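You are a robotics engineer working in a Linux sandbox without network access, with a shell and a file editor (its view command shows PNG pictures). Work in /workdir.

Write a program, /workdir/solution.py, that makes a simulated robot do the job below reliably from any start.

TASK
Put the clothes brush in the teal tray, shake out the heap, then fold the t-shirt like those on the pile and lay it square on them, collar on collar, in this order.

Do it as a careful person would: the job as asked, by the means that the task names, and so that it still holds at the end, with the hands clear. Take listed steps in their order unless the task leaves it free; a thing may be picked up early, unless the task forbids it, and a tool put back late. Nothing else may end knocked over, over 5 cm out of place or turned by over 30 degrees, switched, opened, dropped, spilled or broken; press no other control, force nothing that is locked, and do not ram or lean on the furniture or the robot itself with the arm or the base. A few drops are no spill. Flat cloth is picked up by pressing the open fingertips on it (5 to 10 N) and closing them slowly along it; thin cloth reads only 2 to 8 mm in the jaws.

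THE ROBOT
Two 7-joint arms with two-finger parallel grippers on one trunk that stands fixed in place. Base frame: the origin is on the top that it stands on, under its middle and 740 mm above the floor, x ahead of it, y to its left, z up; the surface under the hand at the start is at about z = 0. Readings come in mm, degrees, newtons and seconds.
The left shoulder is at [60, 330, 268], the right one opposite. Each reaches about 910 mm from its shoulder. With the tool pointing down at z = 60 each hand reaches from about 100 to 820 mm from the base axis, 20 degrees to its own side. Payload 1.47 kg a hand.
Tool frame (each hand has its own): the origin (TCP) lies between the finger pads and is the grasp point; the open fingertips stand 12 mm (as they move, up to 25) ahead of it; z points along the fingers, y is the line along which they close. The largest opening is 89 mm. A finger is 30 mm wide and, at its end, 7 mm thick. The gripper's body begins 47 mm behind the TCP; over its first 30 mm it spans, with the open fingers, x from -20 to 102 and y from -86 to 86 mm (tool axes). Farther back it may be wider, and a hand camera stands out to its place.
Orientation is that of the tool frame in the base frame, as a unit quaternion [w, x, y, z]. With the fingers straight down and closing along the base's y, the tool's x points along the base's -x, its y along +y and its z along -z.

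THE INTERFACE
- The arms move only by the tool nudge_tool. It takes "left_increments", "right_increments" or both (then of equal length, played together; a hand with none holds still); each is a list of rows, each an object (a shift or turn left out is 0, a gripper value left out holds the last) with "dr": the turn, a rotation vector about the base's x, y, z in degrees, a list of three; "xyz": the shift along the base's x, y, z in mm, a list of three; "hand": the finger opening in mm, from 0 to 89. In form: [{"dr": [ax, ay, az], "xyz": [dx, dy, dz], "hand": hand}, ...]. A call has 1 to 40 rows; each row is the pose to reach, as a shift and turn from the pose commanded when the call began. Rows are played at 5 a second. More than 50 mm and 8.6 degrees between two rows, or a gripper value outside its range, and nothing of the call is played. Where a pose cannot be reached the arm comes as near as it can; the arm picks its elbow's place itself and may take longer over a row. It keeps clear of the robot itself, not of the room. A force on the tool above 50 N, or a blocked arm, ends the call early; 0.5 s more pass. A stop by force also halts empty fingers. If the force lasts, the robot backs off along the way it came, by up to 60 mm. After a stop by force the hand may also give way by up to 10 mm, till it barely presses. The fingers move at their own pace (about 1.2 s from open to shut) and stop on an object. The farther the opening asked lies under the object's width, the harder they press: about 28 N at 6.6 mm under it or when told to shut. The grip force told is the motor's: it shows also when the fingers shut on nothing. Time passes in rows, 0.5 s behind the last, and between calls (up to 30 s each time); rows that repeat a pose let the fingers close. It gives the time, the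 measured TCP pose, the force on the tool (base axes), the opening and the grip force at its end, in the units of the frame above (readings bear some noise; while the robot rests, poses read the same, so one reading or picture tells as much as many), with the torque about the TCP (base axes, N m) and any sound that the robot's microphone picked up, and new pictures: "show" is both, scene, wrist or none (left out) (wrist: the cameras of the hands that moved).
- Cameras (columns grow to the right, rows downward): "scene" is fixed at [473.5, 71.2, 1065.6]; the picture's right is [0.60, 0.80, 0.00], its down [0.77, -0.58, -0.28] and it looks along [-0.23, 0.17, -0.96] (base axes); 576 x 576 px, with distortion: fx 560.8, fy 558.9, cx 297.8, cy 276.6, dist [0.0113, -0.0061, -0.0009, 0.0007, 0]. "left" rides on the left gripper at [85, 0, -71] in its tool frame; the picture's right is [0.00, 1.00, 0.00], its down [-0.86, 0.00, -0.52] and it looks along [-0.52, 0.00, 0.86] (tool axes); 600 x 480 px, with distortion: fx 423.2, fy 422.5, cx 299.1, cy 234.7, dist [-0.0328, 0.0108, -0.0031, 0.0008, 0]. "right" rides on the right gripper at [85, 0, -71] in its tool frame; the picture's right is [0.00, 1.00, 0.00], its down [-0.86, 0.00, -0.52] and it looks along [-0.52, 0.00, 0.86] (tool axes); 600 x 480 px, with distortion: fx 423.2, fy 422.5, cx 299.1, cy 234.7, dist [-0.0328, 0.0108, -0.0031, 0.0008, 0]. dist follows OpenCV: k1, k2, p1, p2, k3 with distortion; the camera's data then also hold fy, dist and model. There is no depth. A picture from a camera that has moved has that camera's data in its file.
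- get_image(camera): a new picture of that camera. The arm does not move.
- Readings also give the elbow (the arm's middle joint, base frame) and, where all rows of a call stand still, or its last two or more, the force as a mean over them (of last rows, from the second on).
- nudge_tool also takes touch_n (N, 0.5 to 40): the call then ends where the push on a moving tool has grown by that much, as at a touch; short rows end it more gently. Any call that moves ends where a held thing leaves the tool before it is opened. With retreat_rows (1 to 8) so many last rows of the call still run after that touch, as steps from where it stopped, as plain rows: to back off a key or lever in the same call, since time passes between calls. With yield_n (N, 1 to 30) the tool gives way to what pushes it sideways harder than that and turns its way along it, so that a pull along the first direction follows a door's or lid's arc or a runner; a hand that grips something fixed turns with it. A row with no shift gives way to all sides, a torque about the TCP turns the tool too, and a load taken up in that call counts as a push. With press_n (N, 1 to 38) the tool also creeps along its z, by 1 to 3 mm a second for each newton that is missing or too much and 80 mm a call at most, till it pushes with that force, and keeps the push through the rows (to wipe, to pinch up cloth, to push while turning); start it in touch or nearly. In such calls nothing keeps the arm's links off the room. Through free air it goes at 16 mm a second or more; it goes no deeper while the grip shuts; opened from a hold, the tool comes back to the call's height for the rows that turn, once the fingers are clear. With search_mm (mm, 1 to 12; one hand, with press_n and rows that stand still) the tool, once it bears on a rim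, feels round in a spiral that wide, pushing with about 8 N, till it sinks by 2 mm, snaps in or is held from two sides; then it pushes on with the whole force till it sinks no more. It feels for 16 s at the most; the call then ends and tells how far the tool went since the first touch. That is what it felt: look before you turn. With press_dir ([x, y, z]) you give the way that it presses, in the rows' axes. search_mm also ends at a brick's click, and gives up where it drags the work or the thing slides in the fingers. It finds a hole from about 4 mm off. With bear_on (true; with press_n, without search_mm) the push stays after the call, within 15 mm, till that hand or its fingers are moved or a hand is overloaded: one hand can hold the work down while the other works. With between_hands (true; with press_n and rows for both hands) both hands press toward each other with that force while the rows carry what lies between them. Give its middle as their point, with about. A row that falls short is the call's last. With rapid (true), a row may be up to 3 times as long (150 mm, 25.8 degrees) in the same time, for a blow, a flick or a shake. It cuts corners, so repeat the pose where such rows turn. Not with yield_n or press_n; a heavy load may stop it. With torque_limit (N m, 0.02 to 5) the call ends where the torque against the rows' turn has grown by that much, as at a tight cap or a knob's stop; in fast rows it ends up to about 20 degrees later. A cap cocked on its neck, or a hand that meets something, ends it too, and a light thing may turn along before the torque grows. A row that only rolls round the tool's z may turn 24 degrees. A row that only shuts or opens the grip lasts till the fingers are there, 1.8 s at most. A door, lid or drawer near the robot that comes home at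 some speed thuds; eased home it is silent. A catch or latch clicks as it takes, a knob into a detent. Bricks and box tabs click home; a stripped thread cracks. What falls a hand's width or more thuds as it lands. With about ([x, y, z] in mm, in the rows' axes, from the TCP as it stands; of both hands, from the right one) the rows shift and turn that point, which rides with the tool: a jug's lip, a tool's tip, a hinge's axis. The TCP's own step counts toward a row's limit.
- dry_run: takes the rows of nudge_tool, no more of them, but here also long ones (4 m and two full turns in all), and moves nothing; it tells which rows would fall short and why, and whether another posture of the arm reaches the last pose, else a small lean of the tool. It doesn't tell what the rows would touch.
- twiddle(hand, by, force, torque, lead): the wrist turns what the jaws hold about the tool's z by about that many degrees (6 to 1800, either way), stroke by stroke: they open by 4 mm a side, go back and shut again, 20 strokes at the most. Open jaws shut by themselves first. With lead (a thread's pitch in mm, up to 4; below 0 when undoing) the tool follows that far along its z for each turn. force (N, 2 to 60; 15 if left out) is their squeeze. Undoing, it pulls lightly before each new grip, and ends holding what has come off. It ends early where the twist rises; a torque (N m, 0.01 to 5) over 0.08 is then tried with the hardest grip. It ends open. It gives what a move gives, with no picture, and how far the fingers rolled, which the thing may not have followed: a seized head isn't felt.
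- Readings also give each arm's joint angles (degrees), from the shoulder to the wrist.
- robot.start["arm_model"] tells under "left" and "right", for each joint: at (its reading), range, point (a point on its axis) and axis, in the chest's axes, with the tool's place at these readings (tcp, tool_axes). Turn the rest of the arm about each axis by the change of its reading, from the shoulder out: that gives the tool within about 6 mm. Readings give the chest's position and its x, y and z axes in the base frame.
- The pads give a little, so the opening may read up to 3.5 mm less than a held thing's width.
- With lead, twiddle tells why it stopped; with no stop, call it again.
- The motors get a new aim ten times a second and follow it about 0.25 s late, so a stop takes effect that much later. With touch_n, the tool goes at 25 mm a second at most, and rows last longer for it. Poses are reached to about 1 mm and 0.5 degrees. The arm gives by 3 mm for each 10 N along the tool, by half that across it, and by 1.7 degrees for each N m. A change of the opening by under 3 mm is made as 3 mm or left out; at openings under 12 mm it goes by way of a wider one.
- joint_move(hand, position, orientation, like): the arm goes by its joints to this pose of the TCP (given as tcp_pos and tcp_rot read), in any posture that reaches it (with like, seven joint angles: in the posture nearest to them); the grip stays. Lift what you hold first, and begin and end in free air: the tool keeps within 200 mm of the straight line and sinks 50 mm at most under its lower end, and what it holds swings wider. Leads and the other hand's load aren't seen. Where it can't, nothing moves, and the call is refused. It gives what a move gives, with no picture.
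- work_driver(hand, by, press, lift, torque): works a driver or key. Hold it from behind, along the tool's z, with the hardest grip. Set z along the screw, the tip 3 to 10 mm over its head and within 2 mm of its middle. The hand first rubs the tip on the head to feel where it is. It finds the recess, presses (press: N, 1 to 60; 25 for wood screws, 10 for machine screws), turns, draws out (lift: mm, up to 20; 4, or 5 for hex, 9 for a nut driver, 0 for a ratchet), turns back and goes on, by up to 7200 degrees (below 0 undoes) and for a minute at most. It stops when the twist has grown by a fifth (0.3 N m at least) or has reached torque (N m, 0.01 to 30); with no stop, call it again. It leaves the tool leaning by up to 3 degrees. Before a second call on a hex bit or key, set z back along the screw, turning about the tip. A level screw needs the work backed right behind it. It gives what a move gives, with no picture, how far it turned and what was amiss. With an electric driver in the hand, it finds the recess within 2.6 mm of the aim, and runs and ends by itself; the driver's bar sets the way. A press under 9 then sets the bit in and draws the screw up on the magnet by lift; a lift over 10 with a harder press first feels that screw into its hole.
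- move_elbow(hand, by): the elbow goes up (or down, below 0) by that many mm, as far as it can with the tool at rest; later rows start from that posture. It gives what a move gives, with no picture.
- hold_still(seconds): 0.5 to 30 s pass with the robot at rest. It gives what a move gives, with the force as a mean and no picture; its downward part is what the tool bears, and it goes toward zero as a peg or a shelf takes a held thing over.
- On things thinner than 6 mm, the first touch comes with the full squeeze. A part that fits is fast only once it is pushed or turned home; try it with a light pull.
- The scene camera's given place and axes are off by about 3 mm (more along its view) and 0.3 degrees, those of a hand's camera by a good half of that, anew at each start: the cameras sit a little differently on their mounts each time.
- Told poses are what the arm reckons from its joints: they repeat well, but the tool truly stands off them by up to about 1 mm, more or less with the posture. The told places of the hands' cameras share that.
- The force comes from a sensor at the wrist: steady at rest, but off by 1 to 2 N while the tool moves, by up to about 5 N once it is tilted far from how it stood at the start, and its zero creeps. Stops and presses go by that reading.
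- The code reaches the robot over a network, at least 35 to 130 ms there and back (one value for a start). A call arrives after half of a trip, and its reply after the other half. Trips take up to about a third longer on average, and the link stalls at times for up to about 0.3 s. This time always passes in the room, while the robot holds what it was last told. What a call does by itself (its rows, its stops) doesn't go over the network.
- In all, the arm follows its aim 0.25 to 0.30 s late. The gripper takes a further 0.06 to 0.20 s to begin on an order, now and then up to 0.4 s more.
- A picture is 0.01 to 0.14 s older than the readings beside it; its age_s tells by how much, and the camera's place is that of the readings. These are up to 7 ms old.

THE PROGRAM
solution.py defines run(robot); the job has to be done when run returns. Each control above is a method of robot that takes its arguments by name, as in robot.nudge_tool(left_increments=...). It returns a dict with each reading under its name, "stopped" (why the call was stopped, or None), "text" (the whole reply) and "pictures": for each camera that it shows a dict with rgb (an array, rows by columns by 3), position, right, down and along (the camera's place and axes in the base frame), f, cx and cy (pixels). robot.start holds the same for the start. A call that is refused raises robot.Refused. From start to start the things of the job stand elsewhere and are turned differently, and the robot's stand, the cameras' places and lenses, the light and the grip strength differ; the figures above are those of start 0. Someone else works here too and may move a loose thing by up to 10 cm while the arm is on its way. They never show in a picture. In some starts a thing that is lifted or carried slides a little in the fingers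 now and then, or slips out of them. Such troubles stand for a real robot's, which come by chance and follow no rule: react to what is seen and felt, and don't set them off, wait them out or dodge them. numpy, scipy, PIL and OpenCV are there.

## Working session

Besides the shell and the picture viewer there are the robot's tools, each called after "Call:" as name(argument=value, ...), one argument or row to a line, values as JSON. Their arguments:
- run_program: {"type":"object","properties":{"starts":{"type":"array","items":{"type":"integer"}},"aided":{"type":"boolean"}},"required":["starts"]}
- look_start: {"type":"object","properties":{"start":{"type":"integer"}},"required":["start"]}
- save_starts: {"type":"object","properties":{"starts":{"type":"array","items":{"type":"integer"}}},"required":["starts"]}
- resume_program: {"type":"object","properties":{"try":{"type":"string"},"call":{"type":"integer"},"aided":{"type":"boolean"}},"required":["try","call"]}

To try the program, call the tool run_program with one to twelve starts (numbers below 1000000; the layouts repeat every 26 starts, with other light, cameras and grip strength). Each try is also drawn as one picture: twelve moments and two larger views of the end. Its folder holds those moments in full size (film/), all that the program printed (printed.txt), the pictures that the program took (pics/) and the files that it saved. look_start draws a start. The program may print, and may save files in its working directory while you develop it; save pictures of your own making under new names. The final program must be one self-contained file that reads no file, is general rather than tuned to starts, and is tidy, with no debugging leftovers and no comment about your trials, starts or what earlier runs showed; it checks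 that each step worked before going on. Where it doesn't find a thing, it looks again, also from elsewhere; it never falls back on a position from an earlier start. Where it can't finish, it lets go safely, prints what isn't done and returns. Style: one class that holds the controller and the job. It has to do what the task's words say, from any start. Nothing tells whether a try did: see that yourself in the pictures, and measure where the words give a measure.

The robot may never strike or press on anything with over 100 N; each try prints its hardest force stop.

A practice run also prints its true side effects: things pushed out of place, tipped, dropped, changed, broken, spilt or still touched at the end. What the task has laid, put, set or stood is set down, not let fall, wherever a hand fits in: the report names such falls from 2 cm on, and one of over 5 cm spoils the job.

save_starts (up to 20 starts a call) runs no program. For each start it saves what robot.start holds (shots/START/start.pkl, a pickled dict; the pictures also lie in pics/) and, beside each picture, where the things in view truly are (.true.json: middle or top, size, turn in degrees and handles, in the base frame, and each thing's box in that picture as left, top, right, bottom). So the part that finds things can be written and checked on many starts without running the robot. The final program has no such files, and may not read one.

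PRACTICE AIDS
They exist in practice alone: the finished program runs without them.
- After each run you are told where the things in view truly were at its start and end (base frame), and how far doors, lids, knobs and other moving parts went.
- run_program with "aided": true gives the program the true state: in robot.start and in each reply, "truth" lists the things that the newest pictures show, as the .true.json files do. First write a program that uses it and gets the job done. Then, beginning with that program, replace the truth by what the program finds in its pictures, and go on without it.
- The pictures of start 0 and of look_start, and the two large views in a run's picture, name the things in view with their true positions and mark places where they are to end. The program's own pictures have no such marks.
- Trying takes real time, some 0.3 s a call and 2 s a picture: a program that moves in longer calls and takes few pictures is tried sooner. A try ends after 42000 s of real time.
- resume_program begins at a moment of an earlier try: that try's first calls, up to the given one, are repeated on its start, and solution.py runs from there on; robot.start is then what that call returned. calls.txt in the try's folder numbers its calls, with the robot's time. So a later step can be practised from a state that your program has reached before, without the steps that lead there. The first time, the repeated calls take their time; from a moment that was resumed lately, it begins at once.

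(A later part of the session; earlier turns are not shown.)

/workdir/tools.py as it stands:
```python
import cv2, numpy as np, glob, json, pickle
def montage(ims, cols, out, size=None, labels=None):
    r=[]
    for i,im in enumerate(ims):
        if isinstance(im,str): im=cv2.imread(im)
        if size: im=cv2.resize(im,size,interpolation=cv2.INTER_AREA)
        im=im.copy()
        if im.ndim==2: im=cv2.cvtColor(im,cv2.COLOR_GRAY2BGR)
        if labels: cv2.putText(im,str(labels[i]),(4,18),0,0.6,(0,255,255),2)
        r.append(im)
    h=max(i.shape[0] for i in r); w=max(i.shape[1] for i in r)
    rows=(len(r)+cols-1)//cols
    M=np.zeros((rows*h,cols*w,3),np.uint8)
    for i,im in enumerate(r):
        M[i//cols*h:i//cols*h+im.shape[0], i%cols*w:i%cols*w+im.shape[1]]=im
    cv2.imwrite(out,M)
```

View /workdir/tmp/m0.png

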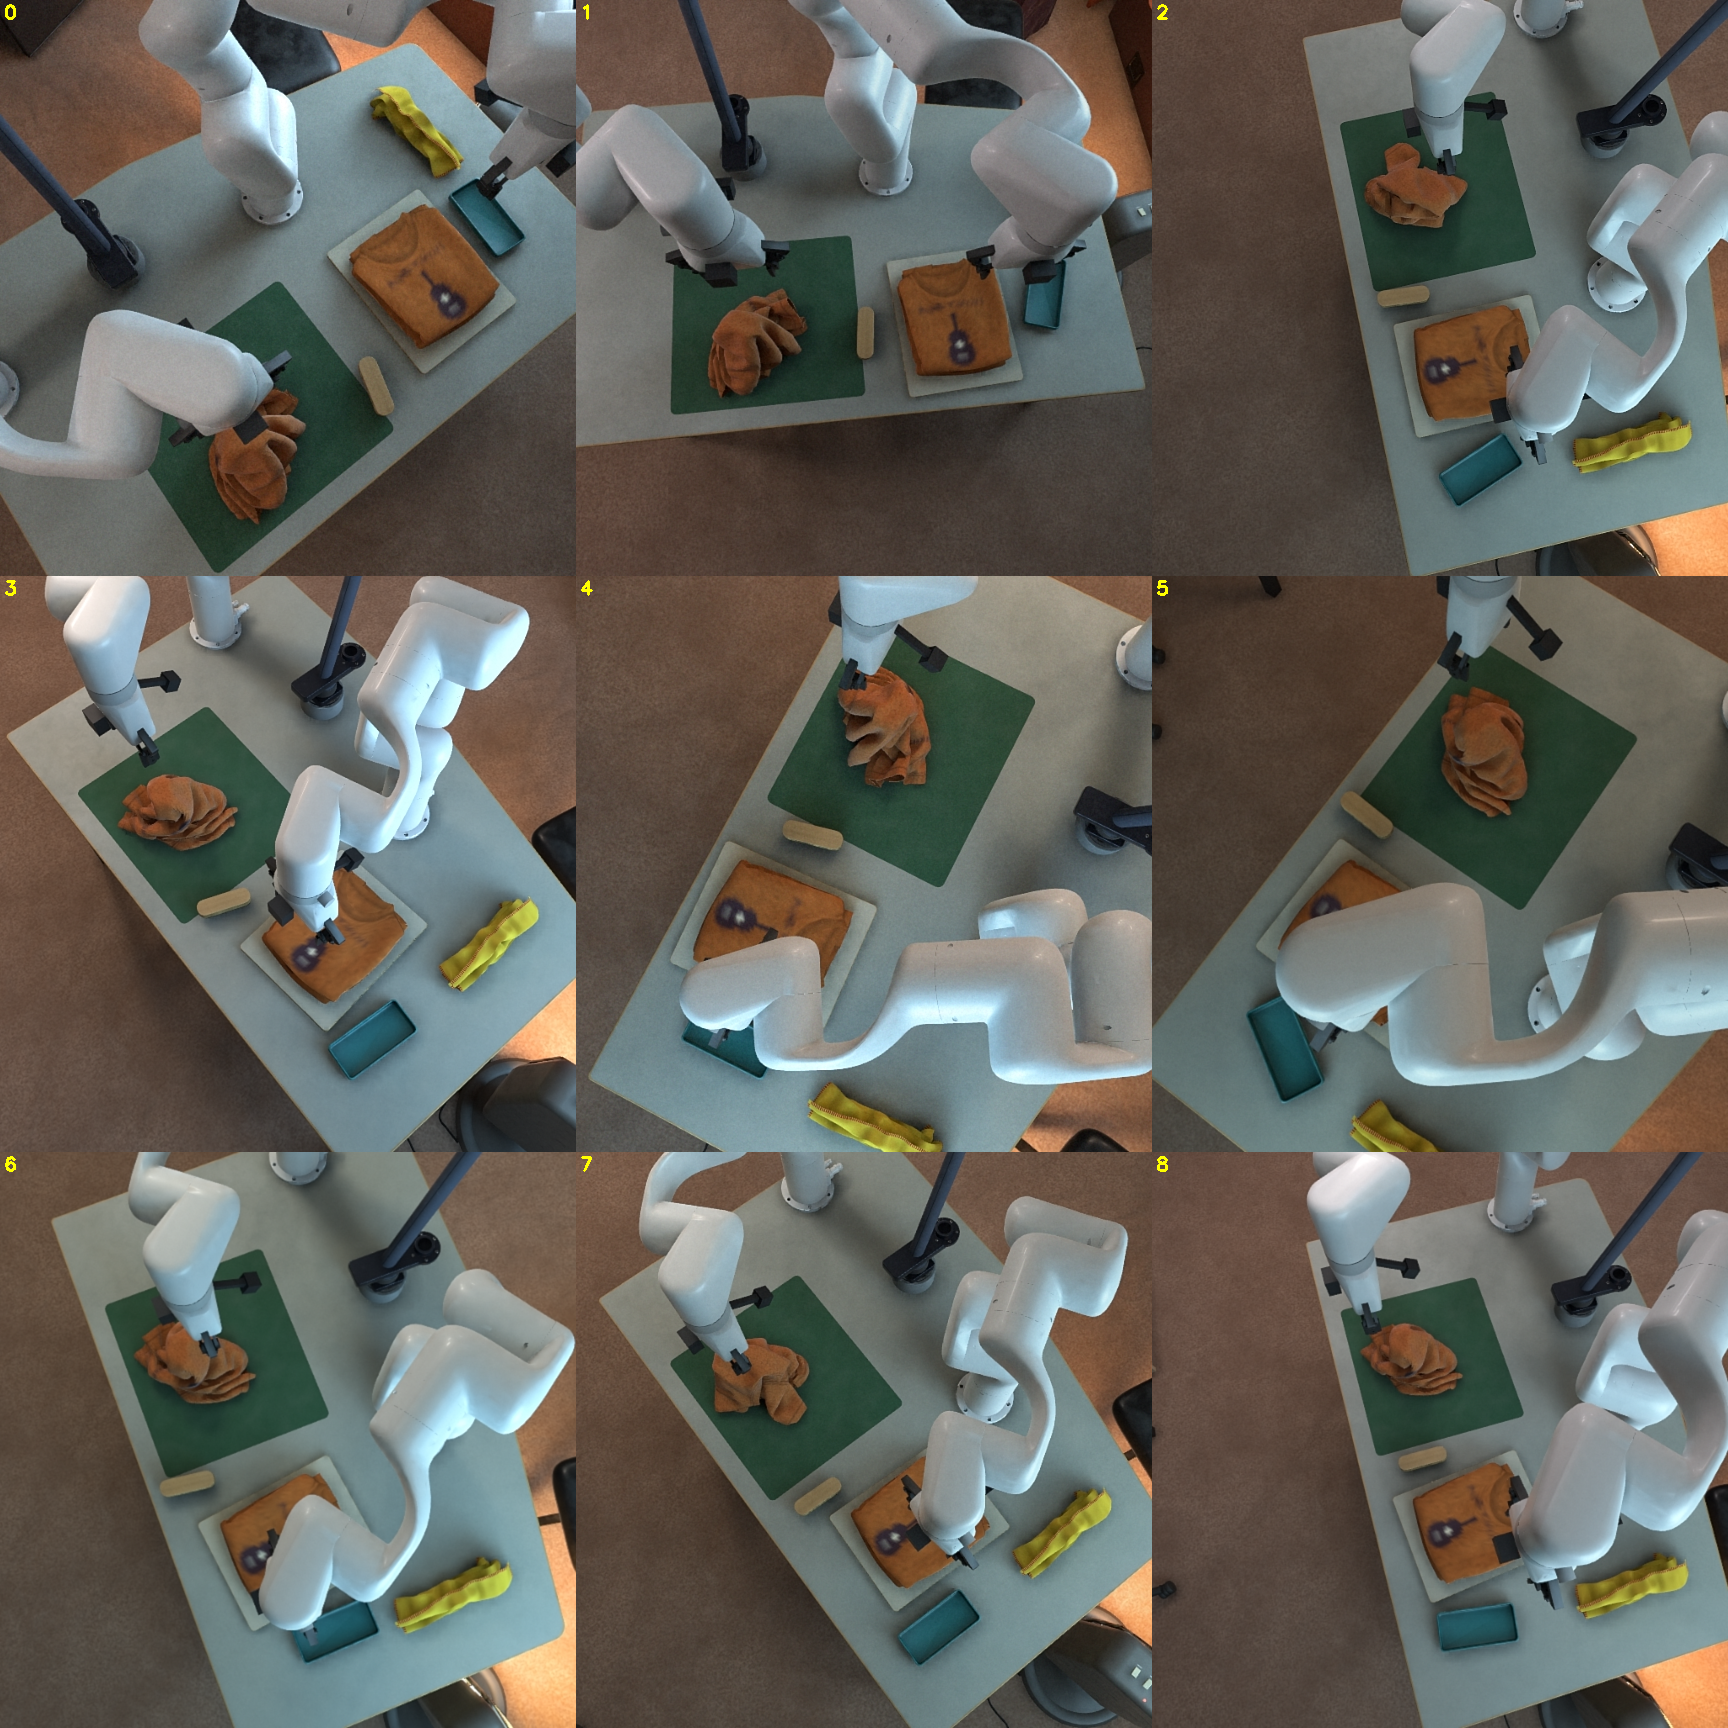

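View /workdir/tmp/m1.png

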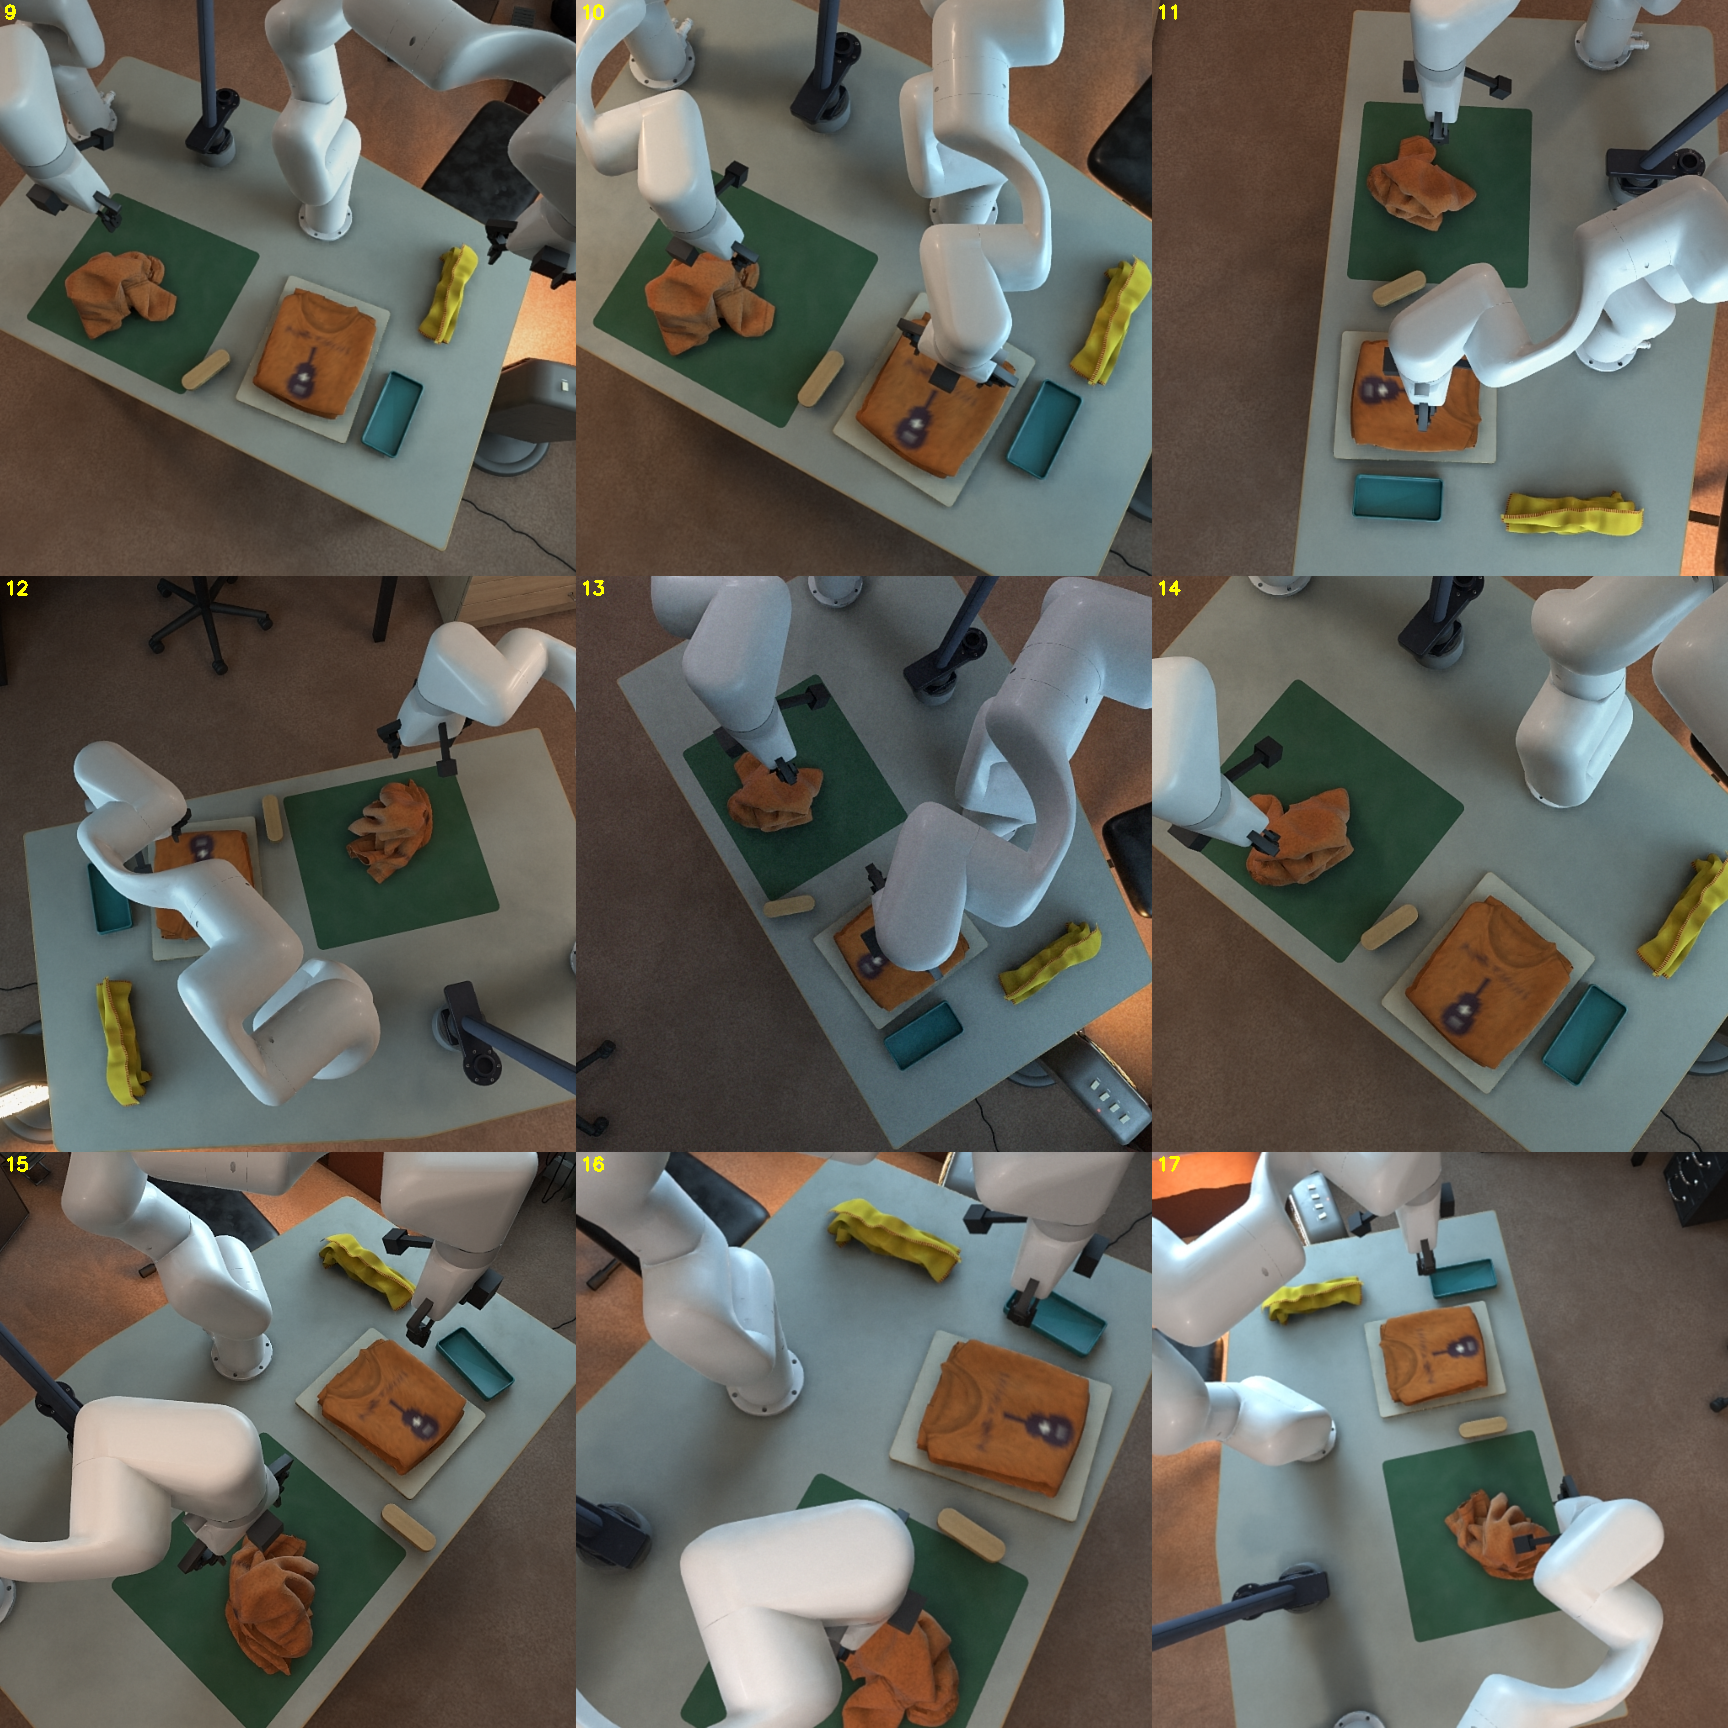

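View /workdir/tmp/m2.png

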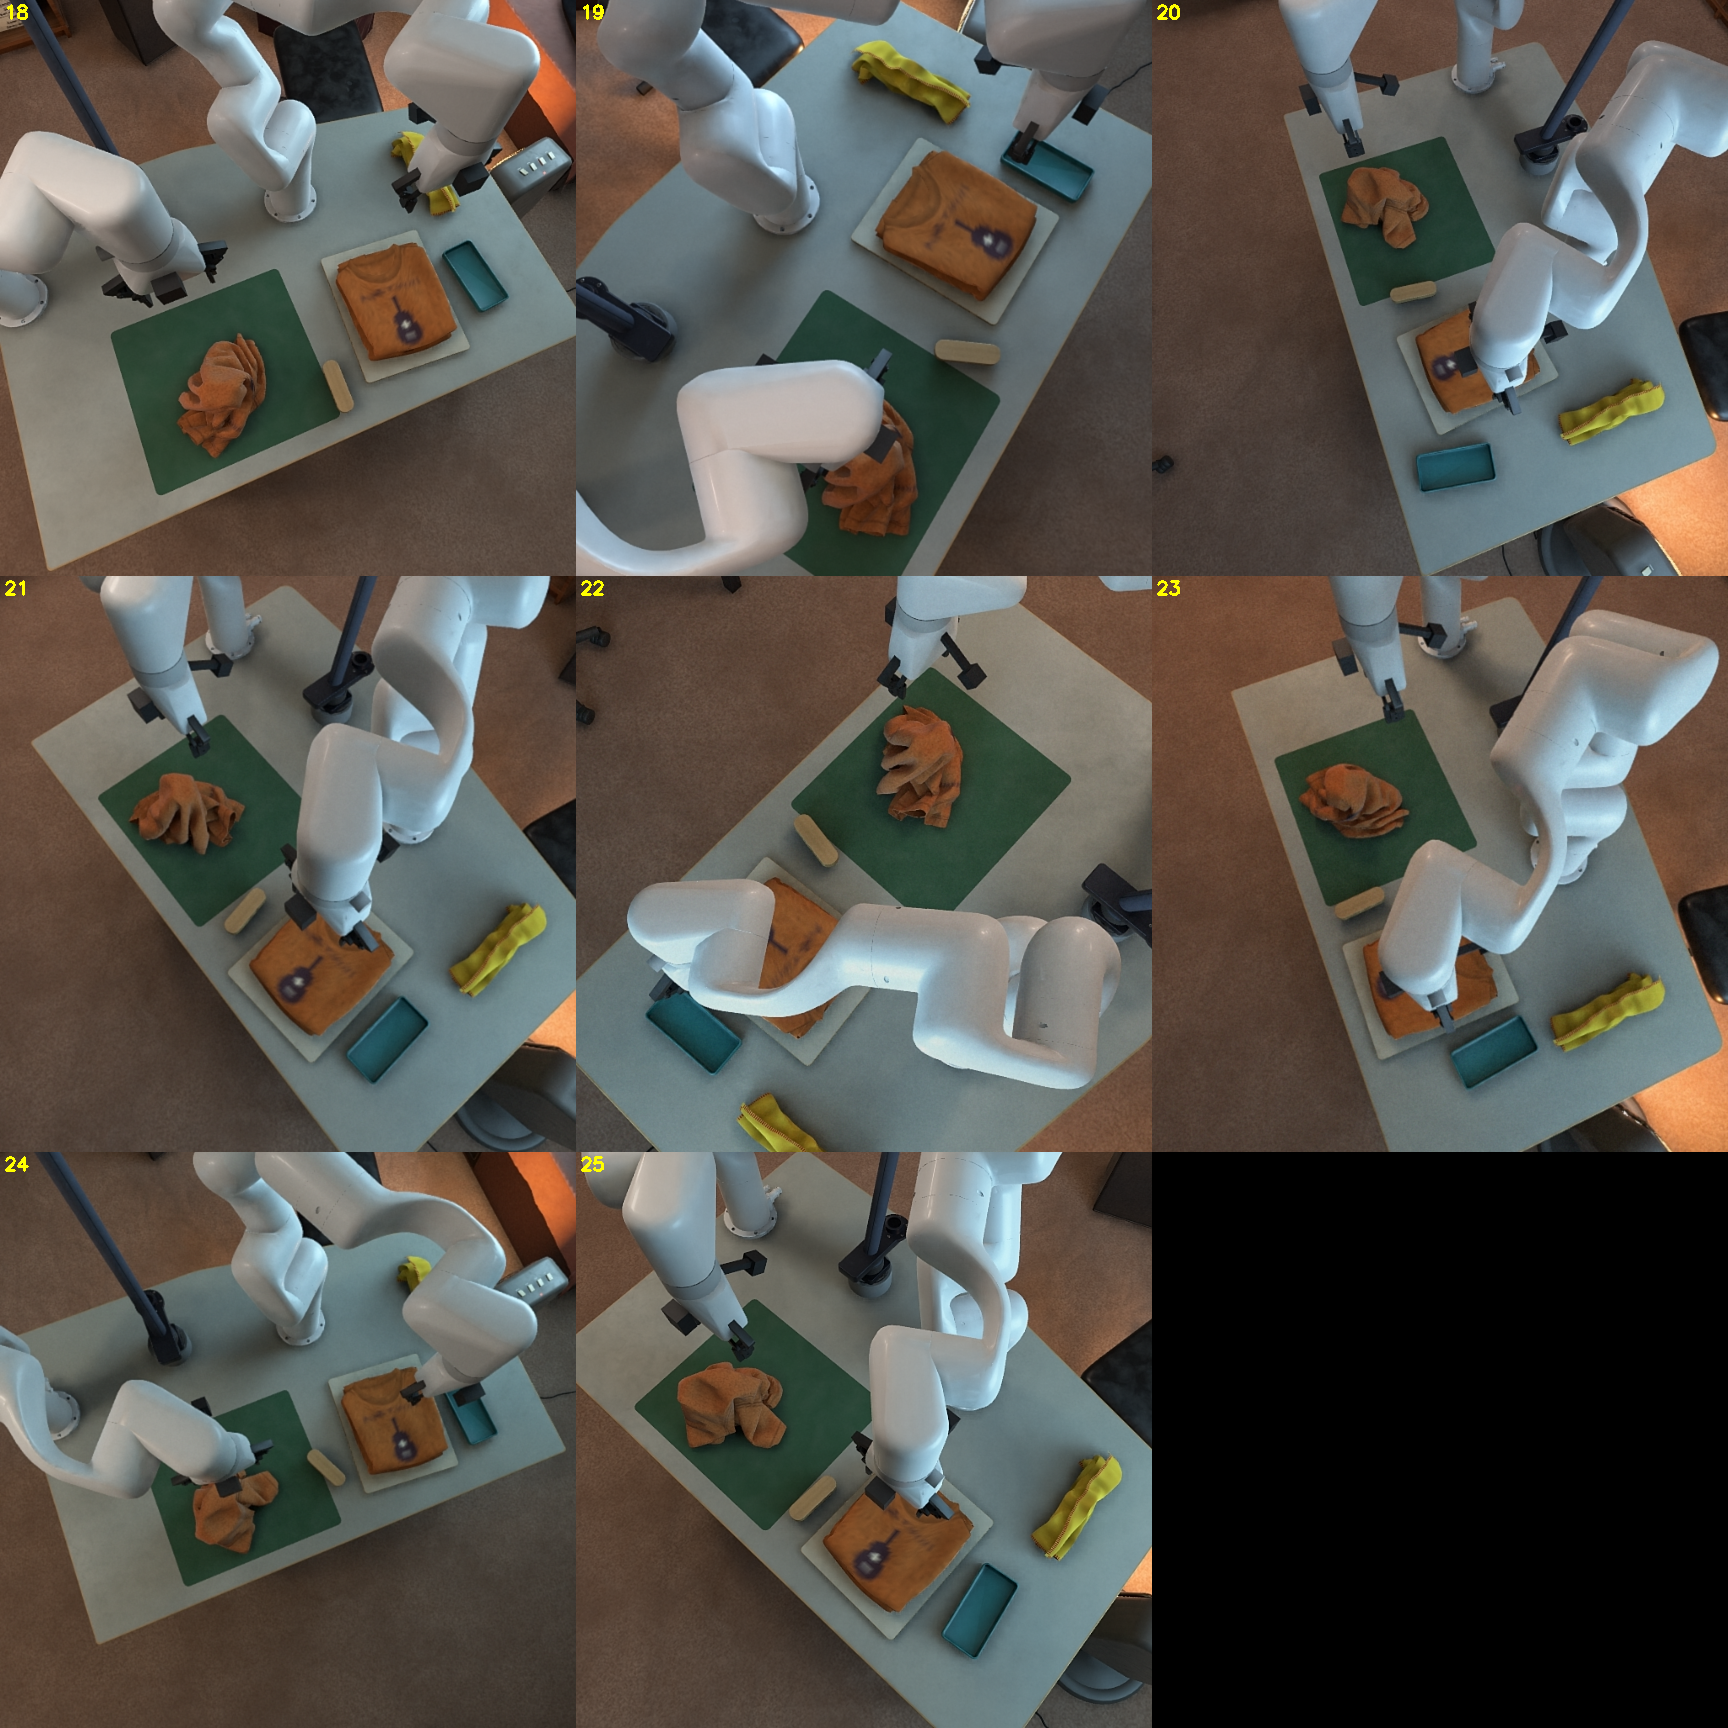

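```bash
cd /workdir; cat >> tools.py <<'E'
def project(pic,P):
    P=np.asarray(P,float); d=P-np.asarray(pic['position'],float)
    z=d@np.asarray(pic['along']); x=d@np.asarray(pic['right'])/z; y=d@np.asarray(pic['down'])/z
    k1,k2,p1,p2,k3=pic['dist']; r2=x*x+y*y; g=1+k1*r2+k2*r2*r2+k3*r2**3
    xd=x*g+2*p1*x*y+p2*(r2+2*x*x); yd=y*g+p1*(r2+2*y*y)+2*p2*x*y
    u=pic['f']*xd+pic['cx']; v=pic['fy']*yd+pic['cy']
    bad=(z<=1)|(r2>2.0)
    return np.stack([np.where(bad,-1e4,u),np.where(bad,-1e4,v)],-1)
def ortho(pic,z=0,x0=700,x1=-200,y0=900,y1=-500,s=2.0,grid=True):
    xs=np.arange(x0,x1,-s); ys=np.arange(y0,y1,-s)
    X,Y=np.meshgrid(xs,ys,indexing='ij')
    uv=project(pic,np.stack([X,Y,np.full_like(X,z)],-1)).astype(np.float32)
    im=cv2.remap(np.ascontiguousarray(pic['rgb'][...,::-1]),uv[...,0],uv[...,1],cv2.INTER_LINEAR)
    if grid:
        for x in range(int(np.ceil(x1/100))*100,int(x0)+1,100):
            r=int((x0-x)/s); im[min(r,len(im)-1),::4]=255; cv2.putText(im,str(x),(0,r),0,0.4,(0,255,255),1)
        for y in range(int(np.ceil(y1/100))*100,int(y0)+1,100):
            c=int((y0-y)/s); im[::4,min(c,im.shape[1]-1)]=255; cv2.putText(im,str(y),(c,10),0,0.4,(0,255,255),1)
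    return im
def loadpic(path):
    p=json.load(open(path.replace('.png','.json'))); p['rgb']=cv2.imread(path)[...,::-1].copy(); return p
E
python3 -c "
from tools import *
ims=[ortho(loadpic(f'shots/{i}/pics/000_scene.png')) for i in [9,20,12,24]]
montage(ims,2,'tmp/o.png')
for i in [0,2,3,7]:
    for t in json.load(open(f'shots/{i}/pics/000_scene.true.json'))['things']:
        if t['name']=='orange t-shirt': print(t)
"
```

```text
{'name': 'orange t-shirt', 'centre': [438.0, 11.0, 37.0], 'corners': [[419.0, 124.0, 9.0], [324.0, 72.0, 2.0], [462.0, -84.0, 7.0], [546.0, -58.0, 11.0]], 'top_z': 132.0, 'own_corners': [[521.0, 2.0, 2.0], [430.0, -15.0, 2.0], [420.0, 113.0, 1.0], [495.0, -63.0, 1.0]], 'lies_open': 0.17, 'neck': [342.0, 75.0, 2.0], 'box': [209, 387, 305, 524]}
{'name': 'orange t-shirt', 'centre': [441.0, 43.0, 38.0], 'corners': [[399.0, 125.0, 75.0], [321.0, 43.0, 5.0], [444.0, -84.0, 5.0], [547.0, 14.0, 2.0]], 'top_z': 113.0, 'own_corners': [[417.0, 99.0, 4.0], [460.0, 57.0, 2.0], [427.0, -77.0, 1.0], [371.0, 48.0, 1.0]], 'lies_open': 0.16, 'neck': [438.0, 18.0, 68.0], 'box': [212, 143, 316, 228]}
{'name': 'orange t-shirt', 'centre': [432.0, 29.0, 37.0], 'corners': [[408.0, 124.0, 7.0], [324.0, 98.0, 11.0], [451.0, -84.0, 9.0], [546.0, -32.0, 2.0]], 'top_z': 132.0, 'own_corners': [[349.0, 38.0, 2.0], [440.0, 55.0, 2.0], [450.0, -73.0, 1.0], [375.0, 103.0, 1.0]], 'lies_open': 0.17, 'neck': [528.0, -35.0, 2.0], 'box': [118, 198, 238, 275]}
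{'name': 'orange t-shirt', 'centre': [429.0, -3.0, 38.0], 'corners': [[426.0, 124.0, 5.0], [323.0, 26.0, 2.0], [471.0, -85.0, 75.0], [549.0, -3.0, 5.0]], 'top_z': 113.0, 'own_corners': [[453.0, -59.0, 4.0], [410.0, -17.0, 2.0], [443.0, 117.0, 1.0], [499.0, -8.0, 1.0]], 'lies_open': 0.16, 'neck': [432.0, 22.0, 68.0], 'box': [136, 186, 233, 273]}
```

View /workdir/tmp/o.png

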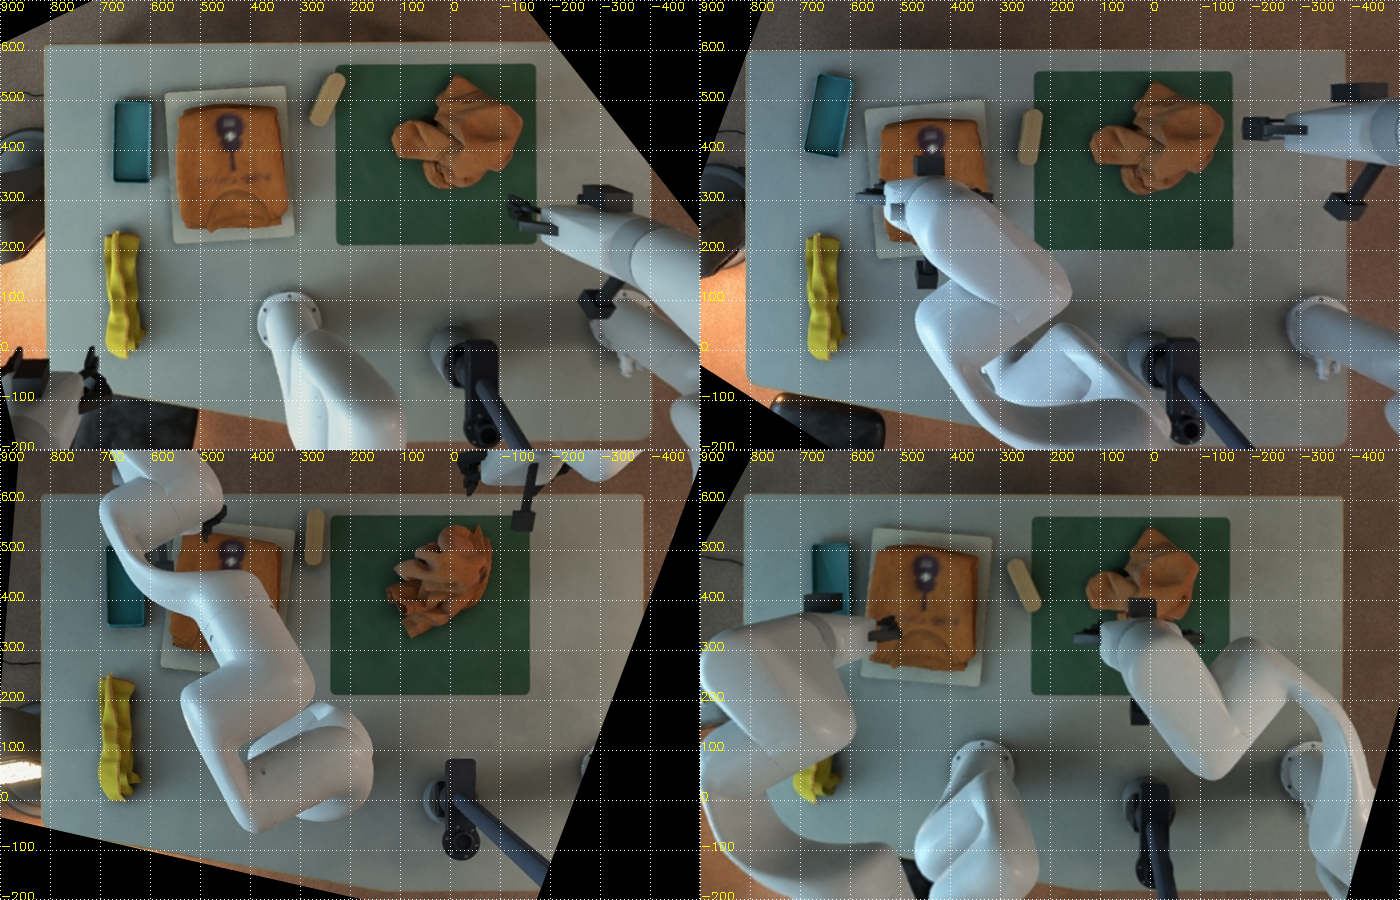

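```bash
cd /workdir; cat > base.py <<'E'
import numpy as np, cv2, time, os
from scipy.spatial.transform import Rotation as Rot, Slerp
HANDS=('left','right')
def frame(z, x):
    z=np.array(z,float); z/=np.linalg.norm(z); x=np.array(x,float); x-=z*(x@z); x/=np.linalg.norm(x)
    return Rot.from_matrix(np.stack([x,np.cross(z,x),z],1))
def down(yaw=0, tilt=0):
    return Rot.from_euler('z',yaw,degrees=True)*Rot.from_euler('y',180-tilt,degrees=True)
class Base:
    def __init__(self, robot):
        self.robot=robot; self.r=robot.start; self.t0=time.time()
    def pos(self,h): return np.array(self.r[h+'_tcp_pos'],float)
    def rot(self,h):
        w,x,y,z=self.r[h+'_tcp_rot']; return Rot.from_quat([x,y,z,w])
    def log(self,*a):
        r=self.r
        print('[%.0f/%.0f]'%(r['t'],time.time()-self.t0),*a,'|',*[(h[0],r[h+'_tcp_pos'],r[h+'_opening'],r[h+'_force']) for h in HANDS],r['stopped'],flush=True)
    def play(self, tracks, **kw):
        n=len(next(iter(tracks.values())))
        for a in range(0,n,40):
            args={}
            for h,tr in tracks.items():
                p0,R0=self.pos(h),self.rot(h); rows=[]
                for p,R,o in tr[a:a+40]:
                    row={'xyz':[float(v) for v in p-p0],'dr':[float(v) for v in (R*R0.inv()).as_rotvec(degrees=True)]}
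                    if o is not None: row['hand']=float(o)
                    rows.append(row)
                args[h+'_increments']=rows
            k=dict(kw)
            if a+40<n: k.pop('show',None)
            self.r=self.robot.nudge_tool(**args,**k)
            if self.r['stopped']: break
        return self.r
    def go(self, *legs, **kw):
        """legs: dict(left=(pos,rot,opening), right=..., step=mm per row, hold=rows)"""
        hands=[h for h in HANDS if any(h in l for l in legs)]
        cur={h:(self.pos(h),self.rot(h)) for h in hands}; tracks={h:[] for h in hands}
        for l in legs:
            goal={}; n=l.get('n',1)
            for h in hands:
                g=list(l.get(h,()))+[None]*3
                p=cur[h][0] if g[0] is None else np.array(g[0],float); R=cur[h][1] if g[1] is None else g[1]
                goal[h]=(p,R,g[2])
                n=max(n,int(np.ceil(np.linalg.norm(p-cur[h][0])/l.get('step',45))),int(np.ceil(np.degrees((R*cur[h][1].inv()).magnitude())/l.get('turn',8))))
            for h in hands:
                p,R,o=goal[h]; rv=(R*cur[h][1].inv()).as_rotvec()
                for i in range(1,n+1): tracks[h].append((cur[h][0]+(p-cur[h][0])*i/n,Rot.from_rotvec(rv*i/n)*cur[h][1],o))
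                tracks[h]+= [tracks[h][-1]]*l.get('hold',0)
                cur[h]=(p,R)
        return self.play(tracks,**kw)
    def pic(self,c):
        r=self.robot.get_image(camera=c); 
        if 'truth' in r:
            for t in r['truth']:
                if t['name']=='orange t-shirt': print('   truth',t)
        return r['pictures'][c]
E
cat > exp.py <<'E'
def run(robot):
    j=Base(robot)
    print(os.getcwd(), os.path.exists('/workdir/base.py'), os.listdir('.'), [m for m in dir(robot) if not m.startswith('_')])
    j.go(dict(right=((440,0,200),down(0),70), left=((330,520,380),down(-80,45)))); j.log('above')
    print(j.r['text'])
    j.go(dict(right=((440,0,60),),step=25),dict(right=(None,None,0),hold=2),show='wrist'); j.log('grab')
    j.go(dict(right=((400,0,400),)),dict(right=((400,0,700),down(20,60)))); j.log('lift')
    print(j.r['text'])
    j.go(dict(left=((400,450,420),down(-90,55)))); j.log('look')
    print(j.r['text'])
    j.pic('left'); j.pic('scene'); j.pic('right'); j.log('pics')
E
cat base.py exp.py > solution.py
```

```text
(no output)
```

Call:
run_program(
  starts=[2],
  aided=true,
)

```text
start 2: the program ran to its end; ended at 17 s after 7 calls; force stops 0; side effects: tj shirt is still touched; picture: runs/003_start2/film.png
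truly, at the start (base frame, mm): clothes brush middle [510.0, 261.0, 15.0], turned 85.0 degrees; teal tray top [432.0, 641.0, 4.0], turned 110.0 degrees; orange t-shirt middle [441.0, 43.0, 38.0], its own corners (two of the hem, then the upper outer ends) [[417.0, 99.0, 4.0], [460.0, 57.0, 2.0], [427.0, -77.0, 1.0], [371.0, 48.0, 1.0]], the middle of its top edge [438.0, 18.0, 68.0], 16% lying open; folded orange t-shirt middle [392.0, 434.0, 40.0], turned 91.0 degrees; folded orange t-shirt middle [395.0, 430.0, 19.0], turned 89.0 degrees; shirt board middle [395.0, 433.0, 5.0], turned 90.0 degrees; teal tray middle [432.0, 641.0, 10.0], turned 110.0 degrees; yellow duster middle [118.0, 658.0, 22.0], its own corners [[-4.0, 639.0, 21.0], [58.0, 664.0, 0.0], [226.0, 642.0, 2.0], [251.0, 664.0, 25.0]], 20% lying open
truly, at the end (base frame, mm): clothes brush middle [510.0, 261.0, 15.0], turned 85.0 degrees; teal tray top [432.0, 641.0, 4.0], turned 110.0 degrees; orange t-shirt middle [429.0, 9.0, 448.0], its own corners (two of the hem, then the upper outer ends) [[363.0, 62.0, 219.0], [461.0, 10.0, 241.0], [459.0, -52.0, 493.0], [356.0, -41.0, 413.0]], the middle of its top edge [419.0, 7.0, 679.0], 11% lying open; folded orange t-shirt middle [392.0, 434.0, 40.0], turned 91.0 degrees; folded orange t-shirt middle [395.0, 430.0, 19.0], turned 89.0 degrees; shirt board middle [395.0, 433.0, 5.0], turned 90.0 degrees
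w: [58.0, 354.1, 565.2]
right_tcp_pos: [400.5, 0.3, 699.6]
right_tcp_rot: [0.49, -0.15, 0.855, 0.086]
right_force: [0.5, 0.5, -0.7]
right_torque: [-0.05, -0.02, -0.06]
right_opening: 3.5
right_gripper_force: 6.7
right_joint angles: [44.8, -18.5, 8.5, 84.6, -29.8, 63.3, -144.9]
right_elbow: [23.1, -355.0, 561.9]
right joints allow a turn about the tool's z of: [360.0, -30.0]
chest position: [-0.2, -0.1, 268.1]
chest axes: [[1.0, 0.0, 0.0], [0.0, 1.0, 0.0], [0.0, 0.0, 1.0]]
[17/316] look | ('l', [399.0, 450.2, 419.8], 88.9, [1.3, -0.4, -0.2]) ('r', [400.2, 0.1, 699.7], 3.5, [-0.2, -0.3, -0.6]) None
t: 16.6
left_tcp_pos: [399.0, 450.2, 419.8]
left_tcp_rot: [0.326, 0.629, 0.627, -0.325]
left_force: [1.3, -0.4, -0.2]
left_torque: [0.02, 0.13, -0.14]
left_opening: 88.9
left_gripper_force: 0.0
left_joint angles: [-27.1, 0.9, -19.9, 95.5, 41.5, 122.0, 53.0]
left_elbow: [100.0, 371.0, 560.1]
right_tcp_pos: [400.2, 0.1, 699.7]
right_tcp_rot: [0.49, -0.149, 0.854, 0.086]
right_force: [-0.2, -0.3, -0.6]
right_torque: [0.0, -0.08, -0.02]
right_opening: 3.5
right_gripper_force: 6.8
right_joint angles: [44.8, -18.6, 8.6, 84.8, -29.9, 63.1, -144.8]
right_elbow: [23.1, -356.0, 562.0]
left joints allow a turn about the tool's z of: [220.0, -120.0]
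chest position: [-0.2, -0.1, 268.1]
chest axes: [[1.0, 0.0, 0.0], [0.0, 1.0, 0.0], [0.0, 0.0, 1.0]]
   truth {'name': 'orange t-shirt', 'centre': [431.0, 9.0, 448.0], 'corners': [[504.0, 82.0, 274.0], [367.0, 63.0, 218.0], [369.0, -53.0, 433.0], [502.0, -27.0, 484.0]], 'top_z': 711.0, 'own_corners': [[367.0, 63.0, 218.0], [465.0, 11.0, 242.0], [460.0, -51.0, 493.0], [359.0, -41.0, 413.0]], 'lies_open': 0.11, 'neck': [419.0, 7.0, 679.0]}
   truth {'name': 'orange t-shirt', 'centre': [430.0, 9.0, 448.0], 'corners': [[503.0, 81.0, 273.0], [365.0, 62.0, 218.0], [368.0, -53.0, 434.0], [502.0, -28.0, 484.0]], 'top_z': 711.0, 'own_corners': [[365.0, 62.0, 218.0], [464.0, 11.0, 242.0], [460.0, -51.0, 492.0], [358.0, -41.0, 413.0]], 'lies_open': 0.11, 'neck': [419.0, 7.0, 679.0]}
   truth {'name': 'orange t-shirt', 'centre': [429.0, 9.0, 448.0], 'corners': [[501.0, 81.0, 273.0], [364.0, 62.0, 219.0], [367.0, -53.0, 434.0], [501.0, -28.0, 484.0]], 'top_z': 711.0, 'own_corners': [[364.0, 62.0, 219.0], [462.0, 10.0, 241.0], [459.0, -52.0, 492.0], [356.0, -41.0, 413.0]], 'lies_open': 0.11, 'neck': [419.0, 7.0, 679.0]}
[17/331] pics | ('l', [399.0, 450.2, 419.8], 88.9, [1.3, -0.4, -0.2]) ('r', [400.2, 0.1, 699.7], 3.5, [-0.2, -0.3, -0.6]) None
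```

```bash
cd /workdir; ls -R runs/003_start2; head -c 2500 runs/003_start2/printed.txt; cat runs/003_start2/calls.txt
```

```text
runs/003_start2:
calls.txt
film
film.png
pics
printed.txt
solution.py

runs/003_start2/film:
00_0s.png
01_0s.png
02_11s.png
03_11s.png
04_11s.png
05_17s.png
06_17s.png
07_17s.png
08_17s.png
09_17s.png
10_17s.png
11_17s.png

runs/003_start2/pics:
000_left.json
000_left.png
000_right.json
000_right.png
000_scene.json
000_scene.png
002_right.json
002_right.png
007_left.json
007_left.png
008_scene.json
008_scene.png
009_right.json
009_right.png
/workdir/runs/003_start2 True ['.link', 'solution.py', 'printed.txt', 'pics'] ['Refused', 'start']
[3/7] above | ('l', [330.2, 519.8, 379.9], 88.9, [0.9, -0.1, -0.6]) ('r', [440.5, 0.4, 199.8], 70.0, [-0.1, -0.3, 0.4]) None
t: 3.0
left_tcp_pos: [330.2, 519.8, 379.9]
left_tcp_rot: [0.294, 0.595, 0.706, -0.245]
left_force: [0.9, -0.1, -0.6]
left_torque: [-0.04, 0.09, -0.07]
left_opening: 88.9
left_gripper_force: 0.0
left_joint angles: [-32.3, -7.2, -24.4, 105.2, 29.4, 113.3, 48.2]
left_elbow: [57.1, 354.1, 565.1]
right_tcp_pos: [440.5, 0.4, 199.8]
right_tcp_rot: [0.0, 0.0, 1.0, 0.001]
right_force: [-0.1, -0.3, 0.4]
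right_torque: [0.05, -0.03, 0.0]
right_opening: 70.0
right_gripper_force: 0.1
right_joint angles: [39.8, 7.8, 1.2, 112.2, -0.1, 59.8, -138.9]
right_elbow: [130.0, -270.1, 551.0]
left joints allow a turn about the tool's z of: [220.0, -120.0]
right joints allow a turn about the tool's z of: [320.0, -30.0]
chest position: [-0.2, -0.1, 268.1]
chest axes: [[1.0, 0.0, 0.0], [0.0, 1.0, 0.0], [0.0, 0.0, 1.0]]
[11/196] grab | ('l', [330.1, 519.8, 379.5], 88.9, [1.2, -0.3, -0.4]) ('r', [439.5, -0.7, 60.3], 3.5, [-0.5, -0.2, 0.7]) None
[15/277] lift | ('l', [330.1, 519.8, 379.5], 88.9, [1.0, -0.1, -0.5]) ('r', [400.5, 0.3, 699.6], 3.5, [0.5, 0.5, -0.7]) None
t: 14.6
left_tcp_pos: [330.1, 519.8, 379.5]
left_tcp_rot: [0.294, 0.594, 0.707, -0.246]
left_force: [1.0, -0.1, -0.5]
left_torque: [-0.02, 0.1, -0.06]
left_opening: 88.9
left_gripper_force: 0.0
left_joint angles: [-32.3, -7.2, -24.4, 105.3, 29.5, 113.4, 48.3]
left_elbow: [58.0, 354.1, 565.2]
right_tcp_pos: [400.5, 0.3, 699.6]
right_tcp_rot: [0.49, -0.15, 0.855, 0.086]
right_force: [0.5, 0.5, -0.7]
right_torque: [-0.05, -0.02, -0.06]
right_opening: 3.5
right_gripper_force: 6.7
right_joint angles: [44.8, -18.5, 8.5, 84.6, -29.8, 63.3, -144.9]
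right_elbow: [23.1, -355.0, 561.9]
right joints allow a turn about the tool's z of: [360.0, -30.0]
chest position: [-0.2, -0.1, 268.1]
chest axes: [[1.0, 0.0, 0.0], [0.0, 1.0, 0.0], [0.0, 0.0, 1.0]]
[17/316] look | ('l', [399.0, 450.2, 419.8], 88.9, [1.3, -0.4, -0.2]) ('r', [400.2, 0.1, 699.7], 3.5, [-0.2, -0.3, -0.6]) None
t: 16.6
left_tcp_pos: [399.0, 450.2, 419.8]
left_tcp_rot: [0.326, 0.629, 0.627, -0.325]
left_force: [1.3, -0.4, -0.2]
left_torque: [0.02, 0.13, -0.14]
left_opening: 88.9
left_gripper_force: 0.0
left_joint angles: [-27.1, 0.9, -19.9, 95.5, 41.5, 122.0, 53.0]
left_elbow: [100.0, 371.0, 560.1]
right_tcp_pos: [400.2, 0.1, 699.7]
right_tcp_rot: [0.49, 1 3.0 s nudge_tool
2 10.7 s nudge_tool
3 14.6 s nudge_tool
4 16.6 s nudge_tool
5 16.7 s get_image
6 16.9 s get_image
7 17.0 s get_image
```

View /workdir/runs/003_start2/film.png

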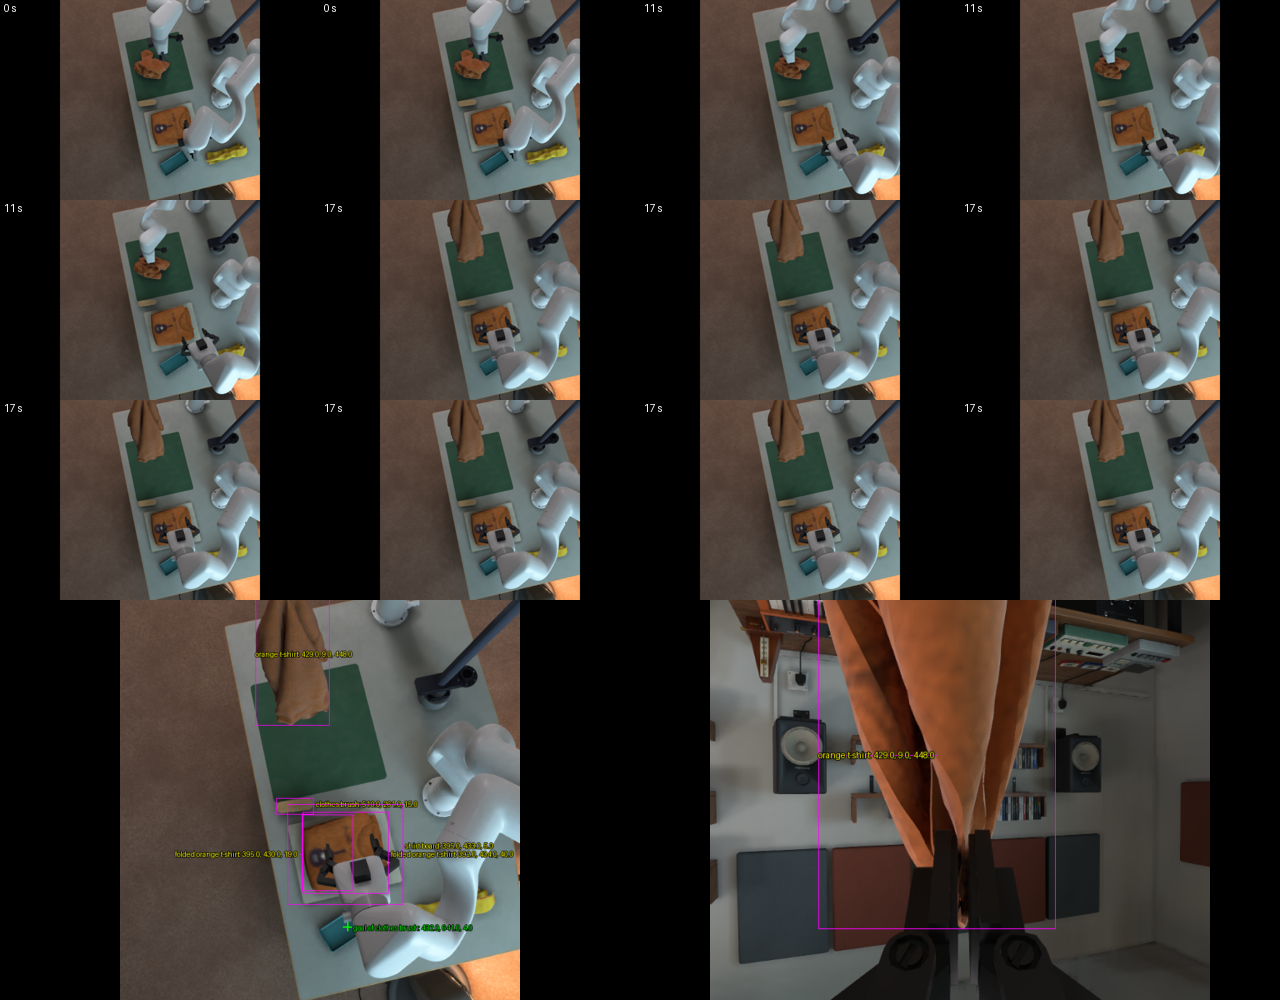

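```bash
cd /workdir; which gcc g++ cc clang tcc rustc go; python3 --version; python3 -c "
import importlib
for m in ['numba','torch','sklearn','skimage','mujoco','matplotlib','cffi','jax']:
    try: importlib.import_module(m); print(m,'ok')
    except Exception as e: print(m,'no')
"; python3 -c "
from tools import *
a=cv2.imread('runs/003_start2/pics/007_left.png')[::-1,::-1]
b=ortho(loadpic('shots/14/pics/000_scene.png'),z=50,x0=600,x1=200,y0=640,y1=260,s=0.8,grid=False)
montage([a,b,'runs/003_start2/pics/002_right.png','shots/2/pics/000_right.png'],2,'tmp/a.png')"
```

```text
Python 3.13.15
numba no
torch no
sklearn no
skimage no
mujoco ok
matplotlib no
cffi no
jax nowhich: no gcc in (/usr/local/sbin:/usr/local/bin:/usr/sbin:/usr/bin:/sbin:/bin)
which: no g++ in (/usr/local/sbin:/usr/local/bin:/usr/sbin:/usr/bin:/sbin:/bin)
which: no cc in (/usr/local/sbin:/usr/local/bin:/usr/sbin:/usr/bin:/sbin:/bin)
which: no clang in (/usr/local/sbin:/usr/local/bin:/usr/sbin:/usr/bin:/sbin:/bin)
which: no tcc in (/usr/local/sbin:/usr/local/bin:/usr/sbin:/usr/bin:/sbin:/bin)
which: no rustc in (/usr/local/sbin:/usr/local/bin:/usr/sbin:/usr/bin:/sbin:/bin)
which: no go in (/usr/local/sbin:/usr/local/bin:/usr/sbin:/usr/bin:/sbin:/bin)
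```

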